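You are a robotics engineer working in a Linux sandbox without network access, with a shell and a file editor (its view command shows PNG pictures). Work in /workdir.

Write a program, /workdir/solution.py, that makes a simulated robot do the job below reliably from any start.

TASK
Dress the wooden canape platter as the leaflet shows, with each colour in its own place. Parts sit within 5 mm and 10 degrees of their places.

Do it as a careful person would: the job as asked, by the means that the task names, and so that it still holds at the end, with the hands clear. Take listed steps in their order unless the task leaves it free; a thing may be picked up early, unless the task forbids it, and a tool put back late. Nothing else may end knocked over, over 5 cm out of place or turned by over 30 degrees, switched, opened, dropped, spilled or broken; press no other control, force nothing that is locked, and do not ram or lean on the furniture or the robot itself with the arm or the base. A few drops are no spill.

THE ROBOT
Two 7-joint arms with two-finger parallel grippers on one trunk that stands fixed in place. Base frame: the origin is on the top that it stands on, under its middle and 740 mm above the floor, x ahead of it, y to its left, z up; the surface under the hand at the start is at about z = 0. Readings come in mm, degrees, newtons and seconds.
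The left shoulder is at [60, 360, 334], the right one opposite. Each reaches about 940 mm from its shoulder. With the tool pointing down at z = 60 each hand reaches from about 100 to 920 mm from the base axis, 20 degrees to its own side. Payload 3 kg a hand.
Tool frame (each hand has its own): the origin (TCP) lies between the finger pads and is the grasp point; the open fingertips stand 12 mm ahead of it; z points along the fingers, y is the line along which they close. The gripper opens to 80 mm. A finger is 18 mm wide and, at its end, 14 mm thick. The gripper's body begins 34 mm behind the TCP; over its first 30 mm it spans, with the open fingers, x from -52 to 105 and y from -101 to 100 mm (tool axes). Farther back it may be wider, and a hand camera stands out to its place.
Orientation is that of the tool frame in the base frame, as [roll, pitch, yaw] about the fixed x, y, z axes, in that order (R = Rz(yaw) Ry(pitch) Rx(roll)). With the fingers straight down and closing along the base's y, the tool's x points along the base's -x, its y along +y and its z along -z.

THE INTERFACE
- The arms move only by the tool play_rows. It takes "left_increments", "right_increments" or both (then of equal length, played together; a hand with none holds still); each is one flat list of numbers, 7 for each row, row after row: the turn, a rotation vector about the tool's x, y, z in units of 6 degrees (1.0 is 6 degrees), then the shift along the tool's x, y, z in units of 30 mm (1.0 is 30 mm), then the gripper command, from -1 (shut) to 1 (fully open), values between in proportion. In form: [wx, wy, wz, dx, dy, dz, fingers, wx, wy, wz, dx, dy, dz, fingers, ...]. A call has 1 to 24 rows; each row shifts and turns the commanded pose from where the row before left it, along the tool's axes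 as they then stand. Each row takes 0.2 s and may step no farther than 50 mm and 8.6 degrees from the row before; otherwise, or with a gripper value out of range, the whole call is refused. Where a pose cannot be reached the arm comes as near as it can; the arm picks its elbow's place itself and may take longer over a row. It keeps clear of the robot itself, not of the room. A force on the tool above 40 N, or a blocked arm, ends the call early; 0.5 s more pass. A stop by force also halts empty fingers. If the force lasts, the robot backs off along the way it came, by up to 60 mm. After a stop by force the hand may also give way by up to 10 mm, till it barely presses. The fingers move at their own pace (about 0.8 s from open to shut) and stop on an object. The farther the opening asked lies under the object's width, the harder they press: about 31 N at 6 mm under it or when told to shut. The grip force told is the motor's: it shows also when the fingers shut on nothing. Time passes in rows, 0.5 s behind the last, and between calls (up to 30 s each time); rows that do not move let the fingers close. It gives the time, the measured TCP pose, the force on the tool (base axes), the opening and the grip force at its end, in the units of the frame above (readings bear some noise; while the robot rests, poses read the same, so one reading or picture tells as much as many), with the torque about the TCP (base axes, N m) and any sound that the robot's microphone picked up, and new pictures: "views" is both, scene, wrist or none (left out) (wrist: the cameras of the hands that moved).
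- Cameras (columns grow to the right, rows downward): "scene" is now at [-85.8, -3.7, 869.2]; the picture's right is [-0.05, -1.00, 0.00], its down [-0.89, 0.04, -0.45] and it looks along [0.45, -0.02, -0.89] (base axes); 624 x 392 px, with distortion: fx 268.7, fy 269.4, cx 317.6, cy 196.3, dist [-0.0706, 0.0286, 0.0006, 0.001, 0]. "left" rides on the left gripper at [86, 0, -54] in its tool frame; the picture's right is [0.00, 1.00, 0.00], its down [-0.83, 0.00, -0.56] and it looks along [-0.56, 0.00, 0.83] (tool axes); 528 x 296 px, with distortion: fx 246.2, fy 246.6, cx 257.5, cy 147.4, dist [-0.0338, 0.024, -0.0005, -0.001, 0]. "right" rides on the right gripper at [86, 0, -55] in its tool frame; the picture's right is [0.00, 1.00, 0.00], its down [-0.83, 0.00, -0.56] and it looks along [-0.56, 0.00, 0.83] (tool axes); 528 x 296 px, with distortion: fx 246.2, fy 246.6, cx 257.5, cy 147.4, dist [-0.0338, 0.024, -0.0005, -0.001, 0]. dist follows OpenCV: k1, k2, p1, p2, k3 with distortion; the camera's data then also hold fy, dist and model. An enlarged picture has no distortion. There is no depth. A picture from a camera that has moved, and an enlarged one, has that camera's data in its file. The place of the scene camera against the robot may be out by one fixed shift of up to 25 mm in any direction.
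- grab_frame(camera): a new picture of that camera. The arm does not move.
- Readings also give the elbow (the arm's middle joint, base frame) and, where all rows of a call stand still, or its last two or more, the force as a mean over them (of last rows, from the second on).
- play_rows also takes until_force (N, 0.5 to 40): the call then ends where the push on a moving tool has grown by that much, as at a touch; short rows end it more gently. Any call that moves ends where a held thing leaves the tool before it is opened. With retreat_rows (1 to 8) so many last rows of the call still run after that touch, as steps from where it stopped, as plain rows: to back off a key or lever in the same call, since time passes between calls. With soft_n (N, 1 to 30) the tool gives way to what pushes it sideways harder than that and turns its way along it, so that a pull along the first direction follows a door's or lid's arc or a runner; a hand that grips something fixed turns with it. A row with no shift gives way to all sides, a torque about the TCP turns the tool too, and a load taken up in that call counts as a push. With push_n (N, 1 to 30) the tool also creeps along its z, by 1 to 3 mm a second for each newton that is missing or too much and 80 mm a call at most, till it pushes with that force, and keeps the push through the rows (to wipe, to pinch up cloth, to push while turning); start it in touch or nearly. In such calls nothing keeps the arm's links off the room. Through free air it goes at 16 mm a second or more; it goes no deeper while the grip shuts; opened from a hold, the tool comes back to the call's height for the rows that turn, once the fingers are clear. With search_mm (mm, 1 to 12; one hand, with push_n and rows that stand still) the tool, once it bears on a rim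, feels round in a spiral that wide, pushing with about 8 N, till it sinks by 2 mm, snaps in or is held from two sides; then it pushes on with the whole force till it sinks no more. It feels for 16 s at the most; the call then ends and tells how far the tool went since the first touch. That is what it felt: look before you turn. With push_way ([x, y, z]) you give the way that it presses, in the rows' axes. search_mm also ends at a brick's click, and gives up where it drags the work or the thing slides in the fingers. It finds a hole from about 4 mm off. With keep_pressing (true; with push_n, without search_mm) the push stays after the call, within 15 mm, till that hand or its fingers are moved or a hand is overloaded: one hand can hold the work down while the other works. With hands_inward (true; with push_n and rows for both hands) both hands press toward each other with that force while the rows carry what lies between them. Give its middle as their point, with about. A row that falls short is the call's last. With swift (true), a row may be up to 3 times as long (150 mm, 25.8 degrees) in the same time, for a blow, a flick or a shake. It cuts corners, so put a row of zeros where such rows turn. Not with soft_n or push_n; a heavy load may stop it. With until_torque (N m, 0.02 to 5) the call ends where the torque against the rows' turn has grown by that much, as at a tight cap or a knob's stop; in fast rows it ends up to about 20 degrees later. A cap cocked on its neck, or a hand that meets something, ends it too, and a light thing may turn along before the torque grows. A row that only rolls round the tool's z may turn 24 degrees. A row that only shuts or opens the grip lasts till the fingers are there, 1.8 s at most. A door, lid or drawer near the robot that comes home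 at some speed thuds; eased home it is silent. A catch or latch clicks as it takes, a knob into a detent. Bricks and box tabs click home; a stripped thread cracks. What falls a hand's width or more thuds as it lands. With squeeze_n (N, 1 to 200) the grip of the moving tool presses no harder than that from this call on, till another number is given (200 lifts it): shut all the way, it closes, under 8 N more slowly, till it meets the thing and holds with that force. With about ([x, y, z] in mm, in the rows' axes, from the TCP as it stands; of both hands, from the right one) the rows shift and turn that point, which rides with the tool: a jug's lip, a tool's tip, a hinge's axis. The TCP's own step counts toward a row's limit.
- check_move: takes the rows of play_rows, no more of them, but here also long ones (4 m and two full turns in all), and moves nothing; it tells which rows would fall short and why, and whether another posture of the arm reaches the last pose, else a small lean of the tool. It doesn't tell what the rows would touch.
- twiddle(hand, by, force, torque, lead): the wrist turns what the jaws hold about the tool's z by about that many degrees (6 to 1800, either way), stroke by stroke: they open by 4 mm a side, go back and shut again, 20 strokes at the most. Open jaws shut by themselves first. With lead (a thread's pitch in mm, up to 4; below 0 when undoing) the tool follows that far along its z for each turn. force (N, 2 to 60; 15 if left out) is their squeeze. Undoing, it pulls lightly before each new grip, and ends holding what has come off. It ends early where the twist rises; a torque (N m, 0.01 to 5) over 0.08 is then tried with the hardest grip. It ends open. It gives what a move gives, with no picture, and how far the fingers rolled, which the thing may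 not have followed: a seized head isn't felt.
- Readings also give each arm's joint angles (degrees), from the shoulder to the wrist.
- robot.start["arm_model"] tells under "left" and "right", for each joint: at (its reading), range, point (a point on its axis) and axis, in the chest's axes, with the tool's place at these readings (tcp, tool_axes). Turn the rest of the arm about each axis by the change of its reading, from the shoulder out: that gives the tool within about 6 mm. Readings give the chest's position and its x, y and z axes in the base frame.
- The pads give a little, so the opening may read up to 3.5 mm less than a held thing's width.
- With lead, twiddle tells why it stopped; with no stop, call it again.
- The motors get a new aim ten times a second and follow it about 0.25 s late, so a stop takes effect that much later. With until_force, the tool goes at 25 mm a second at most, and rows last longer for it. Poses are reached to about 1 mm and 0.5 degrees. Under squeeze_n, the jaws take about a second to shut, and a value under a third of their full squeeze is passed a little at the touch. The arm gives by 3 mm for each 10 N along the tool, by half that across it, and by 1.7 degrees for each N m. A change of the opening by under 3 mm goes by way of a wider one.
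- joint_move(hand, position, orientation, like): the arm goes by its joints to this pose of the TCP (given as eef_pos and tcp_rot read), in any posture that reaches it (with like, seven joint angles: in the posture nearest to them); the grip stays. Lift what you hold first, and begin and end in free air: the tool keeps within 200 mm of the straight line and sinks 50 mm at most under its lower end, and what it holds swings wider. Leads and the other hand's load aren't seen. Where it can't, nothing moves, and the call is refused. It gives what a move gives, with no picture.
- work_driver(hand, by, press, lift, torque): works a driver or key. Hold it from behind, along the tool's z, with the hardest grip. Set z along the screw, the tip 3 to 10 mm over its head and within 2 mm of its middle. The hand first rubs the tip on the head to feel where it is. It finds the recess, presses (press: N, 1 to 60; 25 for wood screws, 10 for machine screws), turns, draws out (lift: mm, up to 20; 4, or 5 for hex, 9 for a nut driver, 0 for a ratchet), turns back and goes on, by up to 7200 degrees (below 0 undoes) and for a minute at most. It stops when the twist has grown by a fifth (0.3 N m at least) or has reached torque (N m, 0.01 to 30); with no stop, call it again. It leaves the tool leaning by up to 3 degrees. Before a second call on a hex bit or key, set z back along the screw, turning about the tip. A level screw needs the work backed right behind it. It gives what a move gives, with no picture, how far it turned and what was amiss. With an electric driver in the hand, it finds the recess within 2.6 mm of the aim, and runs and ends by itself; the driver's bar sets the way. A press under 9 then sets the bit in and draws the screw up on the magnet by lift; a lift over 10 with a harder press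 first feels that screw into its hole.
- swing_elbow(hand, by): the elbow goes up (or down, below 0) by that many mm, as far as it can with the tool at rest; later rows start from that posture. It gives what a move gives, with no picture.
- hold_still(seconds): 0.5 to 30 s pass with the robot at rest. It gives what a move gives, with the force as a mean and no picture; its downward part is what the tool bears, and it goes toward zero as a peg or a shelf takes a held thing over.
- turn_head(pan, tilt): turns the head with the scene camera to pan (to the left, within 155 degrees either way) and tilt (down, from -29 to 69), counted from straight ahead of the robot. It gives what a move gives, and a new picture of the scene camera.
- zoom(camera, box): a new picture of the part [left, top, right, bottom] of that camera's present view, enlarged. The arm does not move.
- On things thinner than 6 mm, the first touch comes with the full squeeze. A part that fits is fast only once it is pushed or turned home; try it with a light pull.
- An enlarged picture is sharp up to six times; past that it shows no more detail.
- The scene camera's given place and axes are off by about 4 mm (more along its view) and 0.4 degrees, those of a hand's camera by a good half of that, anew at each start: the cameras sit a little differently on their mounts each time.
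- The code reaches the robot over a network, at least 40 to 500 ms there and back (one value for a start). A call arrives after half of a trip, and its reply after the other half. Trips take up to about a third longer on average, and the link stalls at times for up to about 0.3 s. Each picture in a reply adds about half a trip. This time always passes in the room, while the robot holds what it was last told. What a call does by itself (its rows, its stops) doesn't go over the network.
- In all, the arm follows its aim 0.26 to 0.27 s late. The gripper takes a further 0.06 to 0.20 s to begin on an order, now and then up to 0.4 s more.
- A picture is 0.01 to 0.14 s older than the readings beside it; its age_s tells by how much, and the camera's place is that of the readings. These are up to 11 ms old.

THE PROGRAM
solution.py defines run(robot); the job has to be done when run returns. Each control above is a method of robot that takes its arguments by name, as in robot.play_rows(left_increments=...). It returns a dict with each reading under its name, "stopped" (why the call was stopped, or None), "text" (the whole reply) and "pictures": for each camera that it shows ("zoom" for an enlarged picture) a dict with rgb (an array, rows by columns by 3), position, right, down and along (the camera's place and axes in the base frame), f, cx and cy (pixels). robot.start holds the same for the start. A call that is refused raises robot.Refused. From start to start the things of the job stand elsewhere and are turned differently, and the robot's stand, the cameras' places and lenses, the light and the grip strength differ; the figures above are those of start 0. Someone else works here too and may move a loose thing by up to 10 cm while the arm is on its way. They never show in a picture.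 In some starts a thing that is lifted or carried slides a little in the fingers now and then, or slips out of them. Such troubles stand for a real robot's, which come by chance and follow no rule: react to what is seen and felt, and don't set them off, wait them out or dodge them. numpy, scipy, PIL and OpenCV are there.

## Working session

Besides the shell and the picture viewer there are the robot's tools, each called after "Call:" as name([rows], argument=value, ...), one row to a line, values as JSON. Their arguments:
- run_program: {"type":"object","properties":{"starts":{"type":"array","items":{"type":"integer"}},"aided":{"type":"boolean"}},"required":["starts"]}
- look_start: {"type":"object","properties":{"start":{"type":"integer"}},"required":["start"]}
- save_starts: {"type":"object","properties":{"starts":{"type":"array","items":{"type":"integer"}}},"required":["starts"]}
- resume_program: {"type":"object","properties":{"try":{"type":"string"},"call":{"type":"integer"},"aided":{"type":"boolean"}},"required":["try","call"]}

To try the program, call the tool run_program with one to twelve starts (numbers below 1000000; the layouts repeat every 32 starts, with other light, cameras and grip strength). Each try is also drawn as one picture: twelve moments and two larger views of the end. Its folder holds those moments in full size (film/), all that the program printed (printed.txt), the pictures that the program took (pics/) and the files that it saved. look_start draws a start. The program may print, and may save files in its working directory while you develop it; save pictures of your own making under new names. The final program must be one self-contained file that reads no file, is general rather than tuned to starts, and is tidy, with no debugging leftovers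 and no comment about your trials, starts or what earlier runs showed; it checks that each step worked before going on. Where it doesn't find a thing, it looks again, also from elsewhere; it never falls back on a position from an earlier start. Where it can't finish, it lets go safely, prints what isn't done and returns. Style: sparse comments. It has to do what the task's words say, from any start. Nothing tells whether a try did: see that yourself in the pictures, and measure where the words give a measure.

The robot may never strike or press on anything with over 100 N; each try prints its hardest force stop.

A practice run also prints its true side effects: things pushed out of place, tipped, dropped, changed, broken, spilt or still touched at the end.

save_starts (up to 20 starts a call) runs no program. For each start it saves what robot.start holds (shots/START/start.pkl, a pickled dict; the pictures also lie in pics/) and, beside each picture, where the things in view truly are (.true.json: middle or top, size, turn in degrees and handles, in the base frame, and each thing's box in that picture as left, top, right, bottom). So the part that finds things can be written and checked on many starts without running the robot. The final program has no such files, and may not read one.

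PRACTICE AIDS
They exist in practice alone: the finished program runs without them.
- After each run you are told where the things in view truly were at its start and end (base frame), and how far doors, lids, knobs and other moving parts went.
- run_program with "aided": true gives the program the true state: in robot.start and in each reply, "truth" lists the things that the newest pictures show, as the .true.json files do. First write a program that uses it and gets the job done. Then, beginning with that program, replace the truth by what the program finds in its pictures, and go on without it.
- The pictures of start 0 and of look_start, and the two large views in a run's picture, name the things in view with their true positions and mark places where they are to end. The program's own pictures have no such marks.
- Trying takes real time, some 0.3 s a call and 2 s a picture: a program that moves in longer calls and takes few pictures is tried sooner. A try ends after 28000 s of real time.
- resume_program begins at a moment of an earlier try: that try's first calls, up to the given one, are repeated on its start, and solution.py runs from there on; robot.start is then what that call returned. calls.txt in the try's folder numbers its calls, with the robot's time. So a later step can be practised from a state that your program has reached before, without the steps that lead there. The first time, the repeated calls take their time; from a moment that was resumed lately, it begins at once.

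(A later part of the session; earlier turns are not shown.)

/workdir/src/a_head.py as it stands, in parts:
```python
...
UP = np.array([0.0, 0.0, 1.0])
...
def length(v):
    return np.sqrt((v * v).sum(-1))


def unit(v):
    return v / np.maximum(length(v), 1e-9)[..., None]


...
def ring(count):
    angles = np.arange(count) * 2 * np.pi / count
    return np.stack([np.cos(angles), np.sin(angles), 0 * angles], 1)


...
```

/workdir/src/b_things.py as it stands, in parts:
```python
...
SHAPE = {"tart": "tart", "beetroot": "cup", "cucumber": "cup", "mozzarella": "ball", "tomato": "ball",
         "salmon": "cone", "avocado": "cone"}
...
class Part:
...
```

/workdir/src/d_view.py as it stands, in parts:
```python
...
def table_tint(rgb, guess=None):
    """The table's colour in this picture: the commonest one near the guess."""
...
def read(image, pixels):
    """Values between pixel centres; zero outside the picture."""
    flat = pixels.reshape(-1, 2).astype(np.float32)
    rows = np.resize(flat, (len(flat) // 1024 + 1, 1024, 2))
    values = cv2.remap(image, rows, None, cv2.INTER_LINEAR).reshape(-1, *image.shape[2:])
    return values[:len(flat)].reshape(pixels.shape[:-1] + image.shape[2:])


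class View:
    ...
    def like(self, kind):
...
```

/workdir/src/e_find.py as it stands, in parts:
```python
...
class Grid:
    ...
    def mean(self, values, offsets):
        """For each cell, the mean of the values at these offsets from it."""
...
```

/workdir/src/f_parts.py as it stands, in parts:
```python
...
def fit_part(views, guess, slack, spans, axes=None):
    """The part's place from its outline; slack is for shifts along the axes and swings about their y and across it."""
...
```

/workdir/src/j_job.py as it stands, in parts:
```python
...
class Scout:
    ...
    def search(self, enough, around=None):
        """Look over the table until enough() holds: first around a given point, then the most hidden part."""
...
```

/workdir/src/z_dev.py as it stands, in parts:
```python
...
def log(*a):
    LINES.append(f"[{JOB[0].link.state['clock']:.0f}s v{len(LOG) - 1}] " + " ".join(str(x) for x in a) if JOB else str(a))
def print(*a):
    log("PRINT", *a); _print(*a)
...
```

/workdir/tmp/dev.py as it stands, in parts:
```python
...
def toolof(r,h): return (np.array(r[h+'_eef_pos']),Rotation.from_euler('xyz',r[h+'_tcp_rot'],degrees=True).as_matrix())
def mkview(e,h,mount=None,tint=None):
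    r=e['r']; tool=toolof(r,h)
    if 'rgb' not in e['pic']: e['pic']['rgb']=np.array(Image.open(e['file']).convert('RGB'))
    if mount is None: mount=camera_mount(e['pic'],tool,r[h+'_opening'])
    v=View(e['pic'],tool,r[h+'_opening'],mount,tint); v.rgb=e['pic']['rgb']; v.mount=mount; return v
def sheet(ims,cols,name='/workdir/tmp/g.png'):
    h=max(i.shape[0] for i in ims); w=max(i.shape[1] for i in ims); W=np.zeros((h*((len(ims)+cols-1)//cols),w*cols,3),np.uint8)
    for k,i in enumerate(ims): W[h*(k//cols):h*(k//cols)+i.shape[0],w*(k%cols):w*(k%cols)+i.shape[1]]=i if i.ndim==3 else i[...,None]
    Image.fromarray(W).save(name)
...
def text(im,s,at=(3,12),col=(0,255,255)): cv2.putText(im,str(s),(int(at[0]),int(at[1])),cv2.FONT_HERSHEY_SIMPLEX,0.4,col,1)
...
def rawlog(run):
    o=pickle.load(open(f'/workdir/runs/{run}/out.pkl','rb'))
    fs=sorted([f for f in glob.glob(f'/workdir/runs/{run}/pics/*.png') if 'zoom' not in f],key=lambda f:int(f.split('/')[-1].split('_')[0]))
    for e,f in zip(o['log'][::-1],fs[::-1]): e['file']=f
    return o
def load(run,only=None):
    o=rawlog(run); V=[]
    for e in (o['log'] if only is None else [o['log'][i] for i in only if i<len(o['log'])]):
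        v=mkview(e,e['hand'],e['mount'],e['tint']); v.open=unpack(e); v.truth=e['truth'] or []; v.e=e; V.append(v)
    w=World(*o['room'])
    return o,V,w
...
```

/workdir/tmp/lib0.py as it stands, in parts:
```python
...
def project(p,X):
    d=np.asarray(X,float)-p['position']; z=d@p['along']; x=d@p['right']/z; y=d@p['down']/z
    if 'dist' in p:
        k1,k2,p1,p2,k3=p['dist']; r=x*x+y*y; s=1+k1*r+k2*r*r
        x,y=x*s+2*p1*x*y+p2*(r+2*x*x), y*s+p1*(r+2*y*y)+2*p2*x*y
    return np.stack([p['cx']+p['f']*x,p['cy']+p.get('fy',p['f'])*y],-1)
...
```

```bash
cd /workdir && cat > tmp/t51.py <<'E'
exec(open('/workdir/tmp/dev.py').read())
import re
def vec(s): return np.array([float(x) for x in s.split()])
rows={}
for run in sorted(sum([glob.glob(f'/workdir/runs/{r}_*') for r in sys.argv[1].split(',')],[])):
    o=pickle.load(open(run+'/out.pkl','rb')); L=open(run+'/log.txt').read().split('\n')
    for i,l in enumerate(L[:-2]):
        m=re.match(r'\[\d+s v(\d+)\] held (\w+) (\w+) \[(.*?)\].*shift\(tool\) \[(.*?)\]',l); m2=re.match(r'.* lowered \[(.*?)\] (\w+)',L[i+1]); m3=re.match(r'.* placed \w+ \w+ \[(.*?)\].*score ([\d.]+).*off \[(.*?)\]',L[i+2])
        if m and m2 and m3:
            e=o['log'][int(m[1])]; p,R=toolof(e['r'],m[3]); off=vec(m3[3]); miss=vec(m2[1])
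            y=unit(R[:,1]*[1,1,0]); x=np.cross(y,-UP); d=off-miss*[1,1,0]
            pk=[re.match(r'.* lowered \[(.*?)\]',q) for q in L[max(i-5,0):i]]; pk=[vec(q[1]) for q in pk if q]
            rows.setdefault(SHAPE[m[2]],[]).append((run[-3:],m[1],m[2][:4],m[3][0],round(np.degrees(np.arcsin(R[2,0]))),m2[2][0],miss[2],pk[-1][2] if pk else 0,round(miss@x,1),round(miss@y,1),round(d@x,1),round(d@y,1),round(length(off),1)))
for s,r in rows.items():
    a=np.array([x[6:] for x in r]); print(s,len(r),'mean',a.mean(0),'sd',a.std(0),'max off',a[:,-1].max())
    for x in r:
        if x[-1]>2.6: print('  ',*x)
E
python tmp/t51.py 044
```

```text
tart 48 mean [-0.07 -0.01 -0.   -0.08  0.15 -0.03  0.81] sd [0.67 0.61 0.62 0.66 0.5  0.33 0.5 ] max off 1.8
cup 47 mean [ 0.49  0.09 -0.07  0.12  0.11 -0.03  1.2 ] sd [0.63 0.64 0.75 0.54 0.78 0.81 0.71] max off 3.5
   644 45 cucu l 0 F 1.4 1.5 1.9 -1.3 0.7 0.0 2.9
   648 40 cucu l -26 F 0.8 0.7 -2.4 0.7 -1.1 -0.3 3.5
   657 41 beet l -26 F 0.8 -0.5 -0.5 -0.2 0.6 -3.3 3.5
ball 44 mean [ 1.21  0.07 -0.09 -0.16 -0.22  0.04  1.26] sd [0.81 0.69 0.44 0.56 0.89 1.18 1.  ] max off 4.0
   643 70 toma l -14 T 1.0 0.0 -0.6 0.1 0.4 3.0 3.0
   644 62 toma r 14 F 0.8 0.3 -0.4 -0.2 -1.9 2.5 3.2
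   645 58 toma l 15 T 1.3 -0.3 0.4 -0.5 -1.4 -2.9 3.5
   648 66 toma r 14 F 0.8 0.3 0.2 -0.7 0.0 -2.6 3.3
   652 60 toma r -25 T 2.0 -0.0 -0.4 -0.1 3.0 -2.7 3.8
   657 62 mozz l 3 T 3.1 -0.5 -1.0 -0.8 -2.9 0.1 4.0
cone 40 mean [ 0.58  0.13 -0.07 -0.01  0.68 -0.05  1.05] sd [0.89 0.82 0.46 0.48 0.85 0.71 0.68] max off 3.5
   642 85 salm r 77 T 0.6 0.9 -0.1 -0.5 1.9 -2.5 3.5
   648 75 avoc r 80 F 0.4 2.6 0.5 -0.4 2.9 0.8 3.4
```

```bash
cd /workdir && cat > tmp/t52.py <<'E'
import pickle,glob
seen=set()
for run in sorted(glob.glob('/workdir/runs/*/out.pkl')):
    try: o=pickle.load(open(run,'rb'))
    except Exception as e: continue
    if not isinstance(o,dict) or 'log' not in o: continue
    for k,e in enumerate(o['log']):
        for t in (e.get('truth') or []) if isinstance(e,dict) else []:
            if ('tomato' in t['name'] or 'mozz' in t['name']) and t.get('tilt',0)>3:
                key=(run,t['name'],tuple(t['centre']))
                if key not in seen: seen.add(key); print(run.split('/')[-2],k,{a:b for a,b in t.items() if a not in('box',)})
E
python tmp/t52.py | cut -c1-220 | head -40; python - <<'E'
import pickle
o=pickle.load(open('/workdir/runs/043_start191/out.pkl','rb'))
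for e in o['log'][4:]: print([t for t in e['truth'] if 'tomato' in t['name']][:1])
E
```

```text
016_start6 61 {'name': 'mozzarella pearl', 'centre': [428.0, -350.0, 202.0], 'size': [23.0, 23.0, 22.0], 'yaw': -75.0, 'tilt': 14, 'foot_top_z': [188.0, 216.0]}
016_start6 65 {'name': 'mozzarella pearl', 'centre': [426.0, -350.0, 202.0], 'size': [23.0, 23.0, 22.0], 'yaw': -85.0, 'tilt': 6, 'foot_top_z': [190.0, 215.0]}
016_start6 67 {'name': 'mozzarella pearl', 'centre': [427.0, -350.0, 203.0], 'size': [23.0, 23.0, 22.0], 'yaw': -85.0, 'tilt': 9, 'foot_top_z': [190.0, 216.0]}
016_start6 71 {'name': 'mozzarella pearl', 'centre': [427.0, -351.0, 202.0], 'size': [23.0, 23.0, 22.0], 'yaw': -94.0, 'tilt': 10, 'foot_top_z': [189.0, 215.0]}
016_start6 79 {'name': 'mozzarella pearl', 'centre': [396.0, -307.0, 208.0], 'size': [23.0, 23.0, 22.0], 'yaw': -23.0, 'tilt': 30, 'foot_top_z': [191.0, 226.0]}
016_start6 83 {'name': 'mozzarella pearl', 'centre': [401.0, -304.0, 207.0], 'size': [23.0, 23.0, 22.0], 'yaw': -44.0, 'tilt': 31, 'foot_top_z': [190.0, 225.0]}
016_start6 87 {'name': 'mozzarella pearl', 'centre': [404.0, -304.0, 205.0], 'size': [23.0, 23.0, 22.0], 'yaw': -72.0, 'tilt': 33, 'foot_top_z': [189.0, 221.0]}
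016_start6 91 {'name': 'mozzarella pearl', 'centre': [396.0, -307.0, 210.0], 'size': [23.0, 23.0, 22.0], 'yaw': -74.0, 'tilt': 30, 'foot_top_z': [194.0, 225.0]}
016_start6 95 {'name': 'mozzarella pearl', 'centre': [401.0, -305.0, 206.0], 'size': [23.0, 23.0, 22.0], 'yaw': -91.0, 'tilt': 32, 'foot_top_z': [189.0, 224.0]}
016_start6 99 {'name': 'mozzarella pearl', 'centre': [402.0, -305.0, 207.0], 'size': [23.0, 23.0, 22.0], 'yaw': -102.0, 'tilt': 33, 'foot_top_z': [189.0, 225.0]}
016_start8 60 {'name': 'cherry tomato', 'centre': [264.0, -76.0, 47.0], 'size': [23.0, 23.0, 22.0], 'yaw': -151.0, 'tilt': 35, 'foot_top_z': [29.0, 66.0]}
023_start75 65 {'name': 'cherry tomato', 'centre': [350.0, 48.0, 49.0], 'size': [23.0, 23.0, 22.0], 'yaw': -63.0, 'tilt': 8, 'foot_top_z': [36.0, 62.0]}
023_start75 101 {'name': 'mozzarella pearl', 'centre': [453.0, 13.0, 207.0], 'size': [23.0, 23.0, 22.0], 'yaw': 160.0, 'tilt': 34, 'foot_top_z': [189.0, 224.0]}
023_start75 111 {'name': 'cherry tomato', 'centre': [357.0, -95.0, 47.0], 'size': [23.0, 23.0, 22.0], 'yaw': 133.0, 'tilt': 5, 'foot_top_z': [35.0, 60.0]}
023_start76 50 {'name': 'cherry tomato', 'centre': [346.0, -69.0, 115.0], 'size': [23.0, 23.0, 22.0], 'yaw': 21.0, 'tilt': 12, 'foot_top_z': [101.0, 129.0]}
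023_start76 51 {'name': 'cherry tomato', 'centre': [346.0, -68.0, 47.0], 'size': [23.0, 23.0, 22.0], 'yaw': 21.0, 'tilt': 9, 'foot_top_z': [34.0, 61.0]}
023_start77 69 {'name': 'cherry tomato', 'centre': [436.0, -103.0, 205.0], 'size': [23.0, 23.0, 22.0], 'yaw': -166.0, 'tilt': 20, 'foot_top_z': [190.0, 220.0]}
023_start78 54 {'name': 'cherry tomato', 'centre': [262.0, -563.0, 47.0], 'size': [23.0, 23.0, 22.0], 'yaw': 168.0, 'tilt': 6, 'foot_top_z': [35.0, 60.0]}
023_start79 56 {'name': 'cherry tomato', 'centre': [361.0, -107.0, 47.0], 'size': [23.0, 23.0, 22.0], 'yaw': 123.0, 'tilt': 7, 'foot_top_z': [34.0, 60.0]}
023_start81 60 {'name': 'cherry tomato', 'centre': [338.0, 79.0, 210.0], 'size': [23.0, 23.0, 22.0], 'yaw': 153.0, 'tilt': 34, 'foot_top_z': [192.0, 228.0]}
023_start82 59 {'name': 'cherry tomato', 'centre': [338.0, -100.0, 47.0], 'size': [23.0, 23.0, 22.0], 'yaw': -73.0, 'tilt': 8, 'foot_top_z': [35.0, 60.0]}
026_start103 53 {'name': 'mozzarella pearl', 'centre': [477.0, -107.0, 110.0], 'size': [23.0, 23.0, 22.0], 'yaw': 157.0, 'tilt': 25, 'foot_top_z': [94.0, 126.0]}
026_start103 54 {'name': 'mozzarella pearl', 'centre': [477.0, -108.0, 47.0], 'size': [23.0, 23.0, 22.0], 'yaw': 159.0, 'tilt': 35, 'foot_top_z': [30.0, 64.0]}
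028_start132 56 {'name': 'cherry tomato', 'centre': [238.0, 52.0, 115.0], 'size': [23.0, 23.0, 22.0], 'yaw': 178.0, 'tilt': 12, 'foot_top_z': [101.0, 129.0]}
028_start150 71 {'name': 'cherry tomato', 'centre': [462.0, -200.0, 210.0], 'size': [23.0, 23.0, 22.0], 'yaw': 100.0, 'tilt': 20, 'foot_top_z': [195.0, 225.0]}
028_start155 64 {'name': 'cherry tomato', 'centre': [442.0, -99.0, 207.0], 'size': [23.0, 23.0, 22.0], 'yaw': 151.0, 'tilt': 20, 'foot_top_z': [191.0, 222.0]}
028_start156 46 {'name': 'mozzarella pearl', 'centre': [242.0, -214.0, 111.0], 'size': [23.0, 23.0, 22.0], 'yaw': 101.0, 'tilt': 24, 'foot_top_z': [94.0, 127.0]}
028_start156 47 {'name': 'mozzarella pearl', 'centre': [243.0, -214.0, 48.0], 'size': [23.0, 23.0, 22.0], 'yaw': 99.0, 'tilt': 24, 'foot_top_z': [31.0, 64.0]}
028_start156 62 {'name': 'cherry tomato', 'centre': [355.0, -30.0, 114.0], 'size': [23.0, 23.0, 22.0], 'yaw': 158.0, 'tilt': 13, 'foot_top_z': [99.0, 128.0]}
028_start158 52 {'name': 'mozzarella pearl', 'centre': [358.0, -37.0, 47.0], 'size': [23.0, 23.0, 22.0], 'yaw': -103.0, 'tilt': 4, 'foot_top_z': [35.0, 59.0]}
028_start158 56 {'name': 'cherry tomato', 'centre': [360.0, -107.0, 47.0], 'size': [23.0, 23.0, 22.0], 'yaw': 4.0, 'tilt': 6, 'foot_top_z': [35.0, 60.0]}
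028_start158 77 {'name': 'cherry tomato', 'centre': [360.0, -108.0, 47.0], 'size': [23.0, 23.0, 22.0], 'yaw': 4.0, 'tilt': 5, 'foot_top_z': [35.0, 60.0]}
028_start159 60 {'name': 'mozzarella pearl', 'centre': [305.0, -189.0, 110.0], 'size': [23.0, 23.0, 22.0], 'yaw': -18.0, 'tilt': 25, 'foot_top_z': [93.0, 126.0]}
028_start159 61 {'name': 'mozzarella pearl', 'centre': [308.0, -188.0, 47.0], 'size': [23.0, 23.0, 22.0], 'yaw': -22.0, 'tilt': 38, 'foot_top_z': [29.0, 66.0]}
[{'name': 'cherry tomato', 'centre': [180.0, -370.0, 11.0], 'size': [23.0, 23.0, 22.0], 'yaw': 96.0, 'tilt': 0, 'foot_top_z': [0.0, 22.0]}]
[{'name': 'cherry tomato', 'centre': [180.0, -370.0, 11.0], 'size': [23.0, 23.0, 22.0], 'yaw': 96.0, 'tilt': 0, 'foot_top_z': [0.0, 22.0]}]
[{'name': 'cherry tomato', 'centre': [215.0, -369.0, 11.0], 'size': [23.0, 23.0, 22.0], 'yaw': 98.0, 'tilt': 0, 'foot_top_z': [0.0, 22.0]}]
[{'name': 'cherry tomato', 'centre': [215.0, -369.0, 11.0], 'size': [23.0, 23.0, 22.0], 'yaw': 98.0, 'tilt': 0, 'foot_top_z': [0.0, 22.0]}]
```

```bash
cd /workdir && python - <<'E'
import pickle
import numpy as np
for run,c in (('026_start103',(477,-108)),('028_start156',(243,-214)),('028_start159',(308,-188)),('016_start8',(264,-76)),('023_start76',(346,-68)),('023_start75',(350,48)),('028_start132',(238,52)),('028_start156',(355,-30)),('023_start82',(338,-100))):
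    o=pickle.load(open(f'/workdir/runs/{run}/out.pkl','rb'))
    print(run,[(k,t['centre'][2],t['tilt']) for k,e in enumerate(o['log']) for t in e['truth'] or [] if ('tomato' in t['name'] or 'mozz' in t['name']) and np.hypot(*(np.array(t['centre'][:2])-c))<8][:9])
E
for a in "026_start103 v53" "028_start156 v46" "028_start159 v60" "028_start132 v56" "028_start156 v62"; do set -- $a; grep -B2 -A2 " $2\] held" runs/$1/log.txt | cut -c1-260; done; grep -h "held \(mozz\|toma\)" runs/028*/log.txt runs/030*/log.txt | wc -l
```

```text
026_start103 [(52, 110.0, 0), (53, 110.0, 25), (54, 47.0, 35), (55, 47.0, 35), (56, 47.0, 35), (57, 47.0, 35), (58, 47.0, 35), (59, 47.0, 35), (60, 47.0, 35)]
028_start156 [(45, 111.0, 0), (46, 111.0, 24), (47, 48.0, 24), (48, 48.0, 24), (49, 48.0, 24), (50, 48.0, 24), (51, 48.0, 24), (52, 48.0, 24), (53, 48.0, 24)]
028_start159 [(59, 110.0, 1), (60, 110.0, 25), (61, 47.0, 38), (62, 47.0, 38), (63, 47.0, 38), (64, 47.0, 38), (65, 47.0, 38), (66, 47.0, 38), (67, 47.0, 38)]
016_start8 [(59, 115.0, 1), (60, 47.0, 35), (61, 47.0, 35), (62, 47.0, 35), (63, 47.0, 35), (64, 47.0, 35), (65, 47.0, 35), (66, 47.0, 35), (67, 47.0, 35)]
023_start76 [(49, 112.0, 0), (50, 115.0, 12), (51, 47.0, 9), (52, 47.0, 9), (53, 47.0, 9), (54, 47.0, 9), (55, 47.0, 9), (56, 47.0, 9), (57, 47.0, 9)]
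023_start75 [(64, 113.0, 0), (65, 49.0, 8), (66, 49.0, 8), (67, 49.0, 8), (68, 49.0, 8), (69, 49.0, 8), (70, 49.0, 8), (71, 49.0, 8), (72, 49.0, 8)]
028_start132 [(55, 112.0, 1), (56, 115.0, 12), (57, 47.0, 0), (58, 47.0, 0), (59, 47.0, 0), (60, 47.0, 0), (61, 47.0, 0), (62, 47.0, 0), (63, 47.0, 0)]
028_start156 [(61, 112.0, 1), (62, 114.0, 13), (63, 47.0, 0), (64, 47.0, 0), (65, 47.0, 0), (66, 47.0, 0), (67, 47.0, 0), (68, 47.0, 0), (69, 47.0, 0)]
023_start82 [(58, 113.0, 0), (59, 47.0, 8), (60, 47.0, 8), (61, 47.0, 8), (62, 47.0, 8), (63, 47.0, 8), (64, 47.0, 8), (65, 47.0, 8), (66, 47.0, 8)]
[652s v51] shut 21.5
[658s v52] held mozzarella right [ 476.3 -108.1  111.3] tilt 25.1 yaw 159.1 score 0.75 err [-1.7  0.9  1.3] true tilt 0 yaw 175.0 | shift(tool) [-0.2 -0.   0.3] prior tilt 0.1 yaw -65.4 err [-1.8  1.   1.6] tru open 21.5 s0 0.49
[661s v53] held mozzarella right [ 476.  -107.2  111.8] tilt 0.1 yaw -51.3 score 0.55 err [-1.  -0.2  1.8] true tilt 25 yaw 157.0 | shift(tool) [ 0.2 -0.  -0. ] prior tilt 0.1 yaw -49.1 err [-1.  -0.3  1.6] tru open 21.5 s0 0.55
[670s v53] lowered [-0.5  0.7  2.1] True
[674s v54] placed mozzarella right [ 476.8 -107.7   46.9] tilt 0.0 yaw -48.5 score 1.00 err [-0.2  0.3 -0.1] true tilt 35 yaw 159.0 | off [ 1.  -0.4  0. ]
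[619s v44] shut 22.1
[623s v45] held mozzarella left [ 242.4 -211.1  110.7] tilt 24.5 yaw 48.8 score 0.69 err [ 1.4  1.9 -0.3] true tilt 0 yaw 20.0 | shift(tool) [2.4 0.1 0.1] prior tilt 0.1 yaw 91.4 err [-0.2  0.3  0.3] tru open 22.1 s0 0.30
[627s v46] held mozzarella left [ 240.7 -213.1  112.5] tilt 0.1 yaw -149.4 score 1.00 err [-1.3  0.9  1.5] true tilt 24 yaw 101.0 | shift(tool) [-0.4 -0.1 -0.2] prior tilt 0.1 yaw -149.2 err [-1.5  1.3  1.4] tru open 22.1 s0 1.00
[637s v46] lowered [-0.6 -1.5  2. ] True
[640s v47] placed mozzarella left [ 242.5 -213.9   46.9] tilt 0.0 yaw -52.4 score 1.00 err [-0.5  0.1 -1.1] true tilt 24 yaw 99.0 | off [ 1.7 -1.4  0. ]
[866s v58] shut 22.2
[871s v59] held mozzarella right [ 307.5 -189.3  113.2] tilt 24.6 yaw 37.8 score 0.79 err [-1.5 -2.3  3.2] true tilt 1 yaw -172.0 | shift(tool) [ 1.8 -0.1 -1. ] prior tilt 0.2 yaw 127.2 err [-0.4 -1.4  1.8] tru open 22.2 s0 0.46
[879s v60] held mozzarella right [ 308.5 -188.6  111.3] tilt 0.2 yaw 110.6 score 0.63 err [3.5 0.4 1.3] true tilt 25 yaw -18.0 | shift(tool) [-0.2  0.   0.1] prior tilt 0.2 yaw 107.5 err [3.7 0.4 1.4] true t open 22.2 s0 0.63
[889s v60] lowered [0.2 0.4 2.2] True
[893s v61] placed mozzarella right [ 307.8 -187.6   46.9] tilt 0.0 yaw 59.4 score 1.00 err [-0.2  0.4 -0.1] true tilt 38 yaw -22.0 | off [-0.9  0.3  0. ]
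[664s v54] shut 21.4
[671s v55] held tomato right [240.9  51.9 109.2] tilt 12.5 yaw -158.7 score 0.67 err [ 0.9  0.9 -2.8] true tilt 1 yaw 179.0 | shift(tool) [-1.5 -0.1  1.8] prior tilt 0.1 yaw 157.4 err [-0.1  0.6 -0.6] tru open 21.4 s0 0.27
[675s v56] held tomato right [238.5  52.2 111.7] tilt 0.2 yaw -114.9 score 0.54 err [ 0.5  0.2 -3.3] true tilt 12 yaw 178.0 | shift(tool) [-0.1 -0.   0.4] prior tilt 0.2 yaw -111.5 err [ 0.6  0.3 -2.8] tru open 21.4 s0 0.54
[684s v56] lowered [-0.1 -0.4  0.9] False
[688s v57] placed tomato right [237.2  50.6  46.8] tilt 0.0 yaw 37.5 score 1.00 err [-0.8 -0.4 -0.2] true tilt 0 yaw 178.0 | off [-1.8 -1.3 -0. ]
[807s v60] shut 21.8
[812s v61] held tomato right [358.1 -30.3 110.7] tilt 12.4 yaw 8.1 score 1.00 err [ 1.1  0.7 -1.3] true tilt 1 yaw 149.0 | shift(tool) [-1.4 -0.1  0.7] prior tilt 0.3 yaw -127.0 err [-0.1  0.6 -0.3] tru open 21.8 s0 0.49
[815s v62] held tomato right [356.4 -29.9 112.3] tilt 0.1 yaw -146.7 score 0.82 err [ 1.4  0.1 -1.7] true tilt 13 yaw 158.0 | shift(tool) [-0.2  0.   0.1] prior tilt 0.1 yaw -147.5 err [ 1.3  0.1 -1.6] tru open 21.8 s0 0.82
[825s v62] lowered [-0.2  0.7  0.4] False
[828s v63] placed tomato right [357.  -28.9  46.8] tilt 0.0 yaw -75.1 score 1.00 err [ 0.   0.1 -0.2] true tilt 0 yaw 160.0 | off [0.7 1.2 0. ]
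52
```

```bash
cd /workdir && cat > tmp/t53.py <<'E'
import re,glob,numpy as np
def vec(s): return np.array([float(x) for x in s.split()])
n={}
for f in sorted(glob.glob('/workdir/runs/0[23]*/log.txt')):
    L=open(f).read().split('\n')
    for i,l in enumerate(L):
        m=re.match(r'\[\d+s v(\d+)\] held (\w+) (\w+) \[(.*?)\] tilt ([\d.]+).*? score ([\d.]+) err \[(.*?)\] true tilt (\d+).*shift\(tool\) \[(.*?)\] prior tilt ([\d.]+) .*?err \[(.*?)\].* open ([\d.]+)(?: s0 ([\d.]+))?',l)
        if m and ' held ' not in L[i-1]:
            n[m[2]]=n.get(m[2],0)+1
            e=vec(m[11])
            if np.linalg.norm(e)>3.2 or abs(float(m[8])-float(m[10]))>4 or abs(float(m[5])-float(m[10]))>4:
                nx=next((q for q in L[i:i+6] if ' placed ' in q),''); t=re.search(r'true tilt (\d+)',nx)
                print(f.split('/')[-2],m[1],m[2][:4],'true',m[8],'est',m[5],'prior',m[10],'perr',e,'eerr',vec(m[7]),'s',m[6],m[13],'end tilt',t and t[1], 'LEFT' if ' left ' in L[i-1][:22] else '')
print(n)
E
python tmp/t53.py | cut -c1-170
```

```text
021_start23 25 avoc true 7 est 0.6 prior 0.2 perr [ 0.2 -1.1  2. ] eerr [-0.6 -0.3  2.5] s 0.42 0.42 end tilt 3 
023_start66 75 avoc true 3 est 0.7 prior 0.2 perr [ 2.  -2.6 -0.7] eerr [ 1.7 -2.7  0.1] s 0.91 0.91 end tilt 3 
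023_start71 9 tart true 6 est 0.1 prior 0.1 perr [ 0.6 -0.2  0. ] eerr [ 0.1 -0.1 -0.4] s 0.76 0.76 end tilt 0 
023_start75 12 tart true 2 est 1.1 prior 0.3 perr [ 2.4  3.  -2.1] eerr [ 1.6  1.8 -2. ] s 0.88 0.88 end tilt 8 
023_start75 14 tart true 2 est 1.0 prior 0.3 perr [ 2.1  2.6 -2.3] eerr [ 1.3  1.4 -2.2] s 0.88 0.88 end tilt 8 
023_start75 18 tart true 1 est 1.1 prior 0.3 perr [ 6.4  8.4 -2.7] eerr [-0.5 -0.5 -0.2] s 0.92 0.42 end tilt 0 
023_start76 49 toma true 0 est 12.0 prior 0.1 perr [ 0.1  0.1 -0.7] eerr [ 0.4  2.8 -3. ] s 0.63 0.36 end tilt 9 
023_start77 56 mozz true 1 est 25.3 prior 0.1 perr [-0.5 -0.2  1.3] eerr [-1.5 -1.3  1.8] s 0.39 0.15 end tilt 0 
023_start78 49 mozz true 2 est 11.1 prior 0.2 perr [-0.9  1.   0.9] eerr [-1.   1.   2.4] s 0.42 0.30 end tilt 0 
023_start78 83 salm true 1 est 0.8 prior 0.2 perr [ 0.2 -0.1 -5.2] eerr [-0.1  1.2 -4.1] s 0.79 0.79 end tilt 0 
023_start79 17 tart true 0 est 1.0 prior 0.2 perr [ 0.7  2.1 -2.4] eerr [ 0.6  1.8 -1.2] s 0.88 0.88 end tilt 0 
023_start82 46 mozz true 0 est 12.3 prior 0.1 perr [-1.1  0.1  0.7] eerr [-1.6  0.   0.1] s 0.19 0.07 end tilt 1 
023_start83 20 tart true 2 est 0.5 prior 0.3 perr [-2.5  1.4 -1.8] eerr [-0.2  0.  -0.2] s 1.00 1.00 end tilt 0 
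023_start84 12 tart true 0 est 0.4 prior 0.1 perr [-0.5 -0.8  4. ] eerr [ 0.4 -1.1  4.9] s 0.69 0.69 end tilt None 
023_start84 14 tart true 1 est 0.3 prior 0.0 perr [-1.2 -1.5  4.9] eerr [-0.2 -1.5  5.8] s 0.58 0.58 end tilt None 
023_start84 19 tart true 0 est 0.1 prior 0.1 perr [0.5 0.5 3.6] eerr [1.3 0.2 4.3] s 0.52 0.52 end tilt 0 
023_start84 21 tart true 0 est 0.1 prior 0.1 perr [0.8 0.7 3.7] eerr [1.8 0.6 4.1] s 0.50 0.50 end tilt 0 
023_start84 25 tart true 1 est 0.3 prior 0.1 perr [-0.7 -0.7  4. ] eerr [ 0.8 -1.1  5.1] s 0.67 0.67 end tilt None 
023_start84 27 tart true 1 est 0.4 prior 0.2 perr [-1.4 -0.2  4.7] eerr [ 0.  -0.6  5.9] s 0.67 0.67 end tilt None 
023_start84 33 tart true 0 est 0.3 prior 0.3 perr [0.2 0.  3.9] eerr [ 0.9 -0.1  4.6] s 0.62 0.62 end tilt 0 
023_start84 35 tart true 0 est 0.1 prior 0.1 perr [0.5 0.2 3.9] eerr [ 1.3 -0.3  4.6] s 0.54 0.54 end tilt 0 
023_start84 39 tart true 0 est 1.3 prior 0.3 perr [-1.3  0.1  3.9] eerr [-1.8 -2.8  6.2] s 0.88 0.42 end tilt None 
023_start84 42 tart true 1 est 0.1 prior 0.1 perr [-0.7 -3.2  6.7] eerr [-0.6 -3.6  6.8] s 0.88 0.88 end tilt None 
023_start84 44 tart true 1 est 0.3 prior 0.3 perr [-1.  -2.9  6.7] eerr [-0.8 -3.2  6.8] s 0.83 0.83 end tilt None 
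023_start84 50 tart true 0 est 0.1 prior 0.2 perr [1.1 0.  3.8] eerr [ 1.8 -0.2  4.5] s 0.52 0.52 end tilt None 
023_start84 52 tart true 0 est 1.4 prior 0.3 perr [0.4 0.9 4.3] eerr [-0.5 -2.1  8.8] s 0.92 0.48 end tilt None 
023_start84 55 tart true 2 est 0.5 prior 0.3 perr [-1.1 -2.8  8.2] eerr [-1.  -3.3  8.3] s 0.88 0.88 end tilt None 
023_start84 60 tart true 0 est 0.4 prior 0.2 perr [0.8 0.4 3.6] eerr [1.5 0.  4.2] s 0.52 0.52 end tilt 0 
023_start84 62 tart true 0 est 0.3 prior 0.1 perr [0.7 0.3 4.1] eerr [ 1.4 -0.1  4.7] s 0.52 0.52 end tilt 0 
023_start84 69 tart true 0 est 1.2 prior 0.1 perr [-0.3 -1.1  3.7] eerr [ 0.6 -3.5  6.2] s 0.85 0.46 end tilt None 
023_start84 72 tart true 2 est 0.2 prior 0.1 perr [-0.4 -2.9  6.5] eerr [-0.4 -3.1  6.6] s 1.00 1.00 end tilt None 
023_start84 77 tart true 0 est 0.2 prior 0.3 perr [0.8 1.  4.1] eerr [1.4 0.4 4.6] s 0.55 0.55 end tilt None 
023_start84 79 tart true 0 est 0.2 prior 0.1 perr [0.9 0.3 3.7] eerr [ 1.4 -0.2  4.2] s 0.50 0.50 end tilt None 
023_start84 84 tart true 0 est 0.1 prior 0.2 perr [ 0.4 -0.3  4.2] eerr [ 1.2 -0.7  4.7] s 0.60 0.60 end tilt 0 
023_start84 86 tart true 0 est 0.4 prior 0.2 perr [-0.   0.1  4.7] eerr [ 0.7 -0.4  5.3] s 0.58 0.58 end tilt 0 
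023_start84 93 beet true 0 est 0.2 prior 0.2 perr [2.  1.3 2.3] eerr [2.8 0.9 2.4] s 0.52 0.52 end tilt 0 
023_start84 97 cucu true 0 est 0.2 prior 0.1 perr [ 0.6 -2.   4.2] eerr [ 1.6 -1.3  4.9] s 0.65 0.65 end tilt None 
023_start84 99 cucu true 0 est 0.2 prior 0.1 perr [-0.8 -1.6  4. ] eerr [ 0.3 -1.5  5. ] s 0.57 0.57 end tilt None 
023_start84 107 cucu true 0 est 0.3 prior 0.1 perr [-1.  -0.6  4.9] eerr [-0.1 -1.1  5.6] s 0.76 0.76 end tilt None 
023_start84 109 cucu true 0 est 0.2 prior 0.2 perr [-1.5 -0.8  4.7] eerr [-0.5 -1.3  5.4] s 0.76 0.76 end tilt None 
023_start84 117 cucu true 0 est 0.4 prior 0.4 perr [-0.8 -1.6  2.8] eerr [ 0.3 -0.7  4. ] s 0.57 0.57 end tilt 0 
023_start84 124 beet true 0 est 0.5 prior 0.4 perr [-0.7  0.5  3.4] eerr [ 0.3 -0.2  4.4] s 0.65 0.65 end tilt None 
023_start84 176 salm true 3 est 0.4 prior 0.0 perr [ 3.4 -4.4  2.3] eerr [ 4.6 -3.5  2.1] s 0.79 0.79 end tilt None 
023_start84 200 salm true 3 est 0.1 prior 0.1 perr [ 4.7 -4.9  3. ] eerr [ 5.2 -4.7  2.5] s 0.78 0.78 end tilt None 
023_start84 207 salm true 3 est 0.2 prior 0.1 perr [ 5.8 -5.   3.2] eerr [ 6.1 -5.   2.8] s 0.78 0.78 end tilt None 
023_start84 214 salm true 6 est 0.5 prior 0.3 perr [ 6.3 -3.9  4.3] eerr [ 5.9 -4.3  4.1] s 0.43 0.43 end tilt None 
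023_start84 221 salm true 3 est 0.2 prior 0.1 perr [4.6 1.2 4.6] eerr [4.6 2.3 4.3] s 0.71 0.71 end tilt None 
023_start84 224 salm true 3 est 0.2 prior 0.3 perr [4.7 2.5 4.4] eerr [4.6 3.5 4. ] s 0.75 0.75 end tilt None 
023_start84 241 salm true 5 est 0.4 prior 0.0 perr [5.5 4.2 3. ] eerr [5.6 3.7 3.1] s 0.56 0.56 end tilt None 
023_start84 244 salm true 5 est 0.7 prior 0.3 perr [5.8 4.  3. ] eerr [5.9 3.6 3.1] s 0.59 0.59 end tilt None 
023_start84 251 salm true 4 est 0.3 prior 0.2 perr [ 5.5 -4.8  2.9] eerr [ 5.4 -4.9  2.7] s 0.74 0.74 end tilt None 
023_start84 258 salm true 2 est 0.2 prior 0.2 perr [ 4.5 -5.8  3.1] eerr [ 5.6 -5.1  2.5] s 0.79 0.79 end tilt None 
023_start84 265 salm true 3 est 0.2 prior 0.1 perr [ 5.3 -5.6  3.5] eerr [ 5.9 -5.4  3. ] s 0.78 0.78 end tilt None 
023_start84 292 salm true 2 est 0.6 prior 0.2 perr [6.5 2.1 2.8] eerr [6.  3.8 2.6] s 0.83 0.83 end tilt None 
023_start84 295 salm true 2 est 0.4 prior 0.3 perr [6.3 2.  2.8] eerr [5.9 3.7 2.6] s 0.83 0.83 end tilt None 
023_start84 312 salm true 3 est 0.2 prior 0.1 perr [ 4.6 -4.5  3.9] eerr [ 5.2 -4.3  3.2] s 0.82 0.82 end tilt None 
026_start103 52 mozz true 0 est 25.1 prior 0.1 perr [-1.8  1.   1.6] eerr [-1.7  0.9  1.3] s 0.75 0.49 end tilt 35 
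026_start119 28 salm true 4 est 0.3 prior 0.4 perr [2.8 2.8 1.3] eerr [2.9 1.5 1.4] s 0.30 0.30 end tilt None 
028_start132 55 toma true 1 est 12.5 prior 0.1 perr [-0.1  0.6 -0.6] eerr [ 0.9  0.9 -2.8] s 0.67 0.27 end tilt 0 
028_start150 53 mozz true 0 est 11.3 prior 0.1 perr [0.4 0.6 2.1] eerr [-0.3  0.   4.1] s 0.61 0.38 end tilt 0 
028_start150 81 avoc true 1 est 0.5 prior 0.1 perr [ 3.6 -4.6  2.2] eerr [ 2.7 -4.2  2.6] s 0.38 0.38 end tilt None 
028_start150 86 avoc true 2 est 0.0 prior 0.2 perr [-0.5 -0.1 -3.6] eerr [-0.8  0.1 -3.7] s 0.56 0.56 end tilt 0 
028_start154 9 tart true 0 est 0.7 prior 0.2 perr [ 1.4  1.5 -3. ] eerr [ 0.4  0.6 -1. ] s 1.00 1.00 end tilt 0 
028_start154 21 tart true 0 est 0.6 prior 0.2 perr [ 1.3  1.2 -2.9] eerr [ 0.8  0.6 -1.3] s 0.84 0.84 end tilt 0 
028_start156 45 mozz true 0 est 24.5 prior 0.1 perr [-0.2  0.3  0.3] eerr [ 1.4  1.9 -0.3] s 0.69 0.30 end tilt 24 
028_start156 61 toma true 1 est 12.4 prior 0.3 perr [-0.1  0.6 -0.3] eerr [ 1.1  0.7 -1.3] s 1.00 0.49 end tilt 0 
028_start157 70 avoc true 5 est 1.0 prior 0.2 perr [-1.3  0.3  2.8] eerr [-1.2 -0.3  2.9] s 0.61 0.61 end tilt 0 
028_start157 72 avoc true 5 est 1.0 prior 0.2 perr [-1.  -0.1  3. ] eerr [-0.9 -0.7  3. ] s 0.57 0.57 end tilt 0 
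028_start157 76 avoc true 6 est 0.4 prior 0.1 perr [ 3.9 -3.2  0.9] eerr [ 4.1 -2.8  1.3] s 0.86 0.86 end tilt None 
028_start158 64 salm true 1 est 0.2 prior 0.2 perr [ 2.8 -1.5 -0.9] eerr [ 2.4 -1.6 -0. ] s 0.92 0.92 end tilt 0 
028_start159 59 mozz true 1 est 24.6 prior 0.2 perr [-0.4 -1.4  1.8] eerr [-1.5 -2.3  3.2] s 0.79 0.46 end tilt 38 
{'avocado': 78, 'salmon': 53, 'tart': 129, 'beetroot': 53, 'cucumber': 59, 'tomato': 53, 'mozzarella': 52}
```

```bash
cd /workdir && cat > tmp/t54.py <<'E'
import re,glob,numpy as np
np.set_printoptions(precision=1,suppress=True,linewidth=200)
def vec(s): return np.array([float(x) for x in s.split()])
Z={};P={};D={}
for f in sorted(glob.glob('/workdir/runs/044*/log.txt')+glob.glob('/workdir/runs/033*/log.txt')):
    L=open(f).read().split('\n')
    for i,l in enumerate(L[:-5]):
        m=re.match(r'.* hover (\w+) \w+ \[(.*?)\].*score ([\d.]+)',l); p=re.match(r'.* plan \w+ \w+ \[(.*?)\]',L[i-1]); d=re.match(r'.* lowered \[(.*?)\] (\w+)',L[i+4])
        if m and p and float(m[3])>0.3 and d and 'placed' in L[i+5]:
            Z.setdefault(m[1],[]).append(vec(m[2])[2]); P.setdefault(m[1],[]).append(vec(p[1])[2]); D.setdefault(m[1],[]).append((vec(d[1])[2],d[2]=='True'))
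for k in Z:
    print(k,len(Z[k]),'hover',np.percentile(Z[k],[0,10,25,50,60,75,90,100]),'plan',np.percentile(P[k],[0,10,25,50,60,75,90,100]),'set',np.mean(D[k],0))
E
python tmp/t54.py
```

```text
tart 65 hover [ 5.7  6.4  6.7  7.2  7.5  8.1 10.3 10.9] plan [ 6.6  6.8  7.3  7.8  8.   8.3 10.5 11.1] set [0.  0.1]
beetroot 43 hover [ 8.7  9.2  9.4  9.7  9.8 10.3 13.7 14.5] plan [ 9.2 10.  10.2 10.5 10.6 10.9 14.4 15.1] set [0.3 0.1]
cucumber 43 hover [ 9.7 10.4 10.6 11.1 11.3 11.6 14.2 14.7] plan [ 9.9 10.4 10.9 11.3 11.5 11.9 14.4 14.7] set [0.6 0.3]
mozzarella 39 hover [11.5 11.7 11.9 12.2 12.4 12.4 12.9 15.8] plan [11.2 11.4 11.5 11.6 11.6 11.7 12.  15.5] set [1.3 0.6]
tomato 41 hover [ 9.7 10.  10.2 10.4 10.6 10.7 11.1 47.5] plan [10.5 10.6 10.7 10.7 10.8 10.8 11.  46.9] set [0.8 0.4]
salmon 41 hover [10.3 10.9 11.3 11.7 11.9 12.1 12.4 47.2] plan [10.5 11.  11.3 11.5 11.7 11.9 12.3 48.1] set [0.7 0.4]
avocado 37 hover [10.2 10.8 11.2 11.4 11.7 12.  12.2 12.8] plan [10.1 10.8 11.1 11.4 11.6 11.8 12.1 13.3] set [0.4 0.4]
```

```bash
cd /workdir && cp -r src tmp/src_044 && cat tmp/sub.py && cat > tmp/t55.py <<'E'
exec(open('/workdir/tmp/dev.py').read())
rows=[]
for run in sorted(glob.glob('/workdir/runs/044_*')+glob.glob('/workdir/runs/033_*')):
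    run=run.split('/')[-1]; o=rawlog(run)
    for k,e in enumerate(o['log']):
        for what,kind,foot,axis in e.get('notes',[]):
            if what=='hover' and kind=='mozzarella' and not(run=='044_start646' and k>83):
                v=mkview(e,e['hand'],e['mount'],e['tint']); p=Part(kind,foot,axis); px=v.project(p.middle); r=11*246/length(v.position-p.middle)
                c=read(v.colour,px+0.8*r*ring(24)[:,:2]); s=np.hypot(c[:,0],c[:,1]); h=np.degrees(np.arctan2(c[:,1],c[:,0]))%360
                f=fit_part([v],p,[4,4,.7,.5,.5],[8,4,2])
                rows.append((round(f.score,2),run[-3:],k,np.percentile(s,[10,50,90]).round(),np.percentile(h,[10,50,90]).round(),v.tint.round(),e['tint'].round()))
rows.sort(key=lambda r:r[0])
for r in rows[:9]+rows[-3:]: print(*r)
print(np.percentile([r[3][1] for r in rows],[0,10,50,90,100]))
E
python tmp/t55.py
```

```text
def sub(p,a,b):
    p='/workdir/src/'+p; s=open(p).read(); assert s.count(a)==1,(p,a,s.count(a)); open(p,'w').write(s.replace(a,b))
def between(p,a,b,new):
    p='/workdir/src/'+p; s=open(p).read(); i=s.index(a); j=s.index(b,i) if b else len(s); open(p,'w').write(s[:i]+new+s[j:])Traceback (most recent call last):
  File "/workdir/tmp/t55.py", line 8, in <module>
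    v=mkview(e,e['hand'],e['mount'],e['tint']); p=Part(kind,foot,axis); px=v.project(p.middle); r=11*246/length(v.position-p.middle)
  File "<string>", line 8, in mkview
KeyError: 'file'
```

```bash
cd /workdir && sed -i "s/if what=='hover' and/if 'file' in e and what=='hover' and/" tmp/t55.py && python tmp/t55.py
```

```text
0.02 646 56 [ 6.  8. 10.] [115. 185. 206.] [16. 21. 80.] [24. 35. 96.]
0.07 646 72 [ 7.  9. 10.] [128. 193. 208.] [17. 23. 93.] [24. 35. 96.]
0.12 646 82 [ 7.  9. 11.] [148. 198. 209.] [18. 25. 98.] [24. 35. 96.]
0.31 652 63 [10. 14. 16.] [213. 218. 224.] [21. 31. 93.] [23. 36. 85.]
0.6 645 53 [20. 23. 25.] [222. 228. 234.] [16. 32. 79.] [ 16.  29. 112.]
0.77 645 61 [13. 19. 21.] [220. 227. 232.] [14. 27. 74.] [ 16.  29. 112.]
0.77 651 68 [18. 20. 24.] [225. 228. 231.] [17. 34. 70.] [ 17.  34. 120.]
1.0 642 50 [15. 17. 19.] [216. 223. 225.] [28. 43. 92.] [ 31.  45. 133.]
1.0 642 58 [15. 17. 17.] [219. 223. 227.] [22. 40. 70.] [25. 44. 92.]
1.0 659 50 [14. 15. 16.] [222. 225. 227.] [25. 34. 72.] [29. 36. 96.]
1.0 659 53 [14. 16. 17.] [218. 221. 225.] [28. 35. 93.] [29. 36. 96.]
1.0 659 61 [14. 15. 16.] [221. 224. 226.] [25. 33. 75.] [29. 36. 96.]
[ 8.  11.7 16.  21.  23. ]
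```

```bash
cd /workdir && cat > tmp/t56.py <<'E'
exec(open('/workdir/tmp/dev.py').read())
rows=[]
for run in sorted(glob.glob('/workdir/runs/044_*')):
    run=run.split('/')[-1]; o=rawlog(run)
    for k,e in enumerate(o['log']):
        if 'file' in e and not(run=='044_start646' and k>83):
            rgb=np.array(Image.open(e['file']).convert('RGB')); t=table_tint(rgb,e['tint']); rows.append((run,k,*(t-e['tint']),e['tint']))
a=np.array([r[2:5] for r in rows]); print(len(a)); print(np.percentile(a,[0,1,5,25,50,75,95,99,100],axis=0).T)
rows.sort(key=lambda r:r[2]+r[3])
ims=[]
for r in rows[:12]:
    print(r[0],r[1],np.round(r[2:5]),r[5].round())
for r in rows[:12:2]:
    e=rawlog(r[0])['log'][r[1]]; v=mkview(e,e['hand'],e['mount'],e['tint']); im=v.rgb.copy(); im[::2,::2][v.like('table')[::2,::2]>.5]=(0,0,255); text(im,r[:2]); ims.append(im)
sheet(ims,3)
e=rawlog('044_start646')['log'][56]; v=mkview(e,e['hand'],e['mount'],e['tint']); print([v.raw[y,x].round() for x,y in((150,60),(350,40),(480,100),(255,95),(60,160),(280,200))])
E
python tmp/t56.py
```

```text
1114
[[-11.44  -7.99  -6.11  -3.67  -1.89  -0.22   2.22   4.75   7.11]
 [-14.11  -8.29  -6.26  -3.78  -2.22  -0.22   2.59   4.99   7.  ]
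 [-66.22 -55.37 -45.69 -32.85 -17.22   0.    25.12  42.66  59.26]]
044_start648 2 [-11. -12. -60.] [ 36.  42. 153.]
044_start646 56 [ -8. -14. -16.] [24. 35. 96.]
044_start643 65 [-11.  -9. -50.] [ 41.  48. 112.]
044_start648 7 [-10. -10. -59.] [ 36.  42. 153.]
044_start648 41 [ -9. -10. -58.] [ 36.  42. 153.]
044_start648 38 [ -9.  -9. -49.] [ 36.  42. 153.]
044_start646 72 [ -6. -12.  -3.] [24. 35. 96.]
044_start648 10 [ -8.  -9. -38.] [ 36.  42. 153.]
044_start643 60 [-10.  -7. -45.] [ 41.  48. 112.]
044_start657 82 [ -7.  -9. -11.] [ 38.  42. 125.]
044_start648 40 [ -8.  -8. -53.] [ 36.  42. 153.]
044_start643 12 [ -8.  -8. -29.] [ 41.  48. 112.]
[array([17., 31., 38.], dtype=float32), array([17., 29., 61.], dtype=float32), array([ 16.,  23., 102.], dtype=float32), array([ 8., 19., 95.], dtype=float32), array([ 9., 15., 67.], dtype=float32), array([ 8., 18., 54.], dtype=float32)]
```

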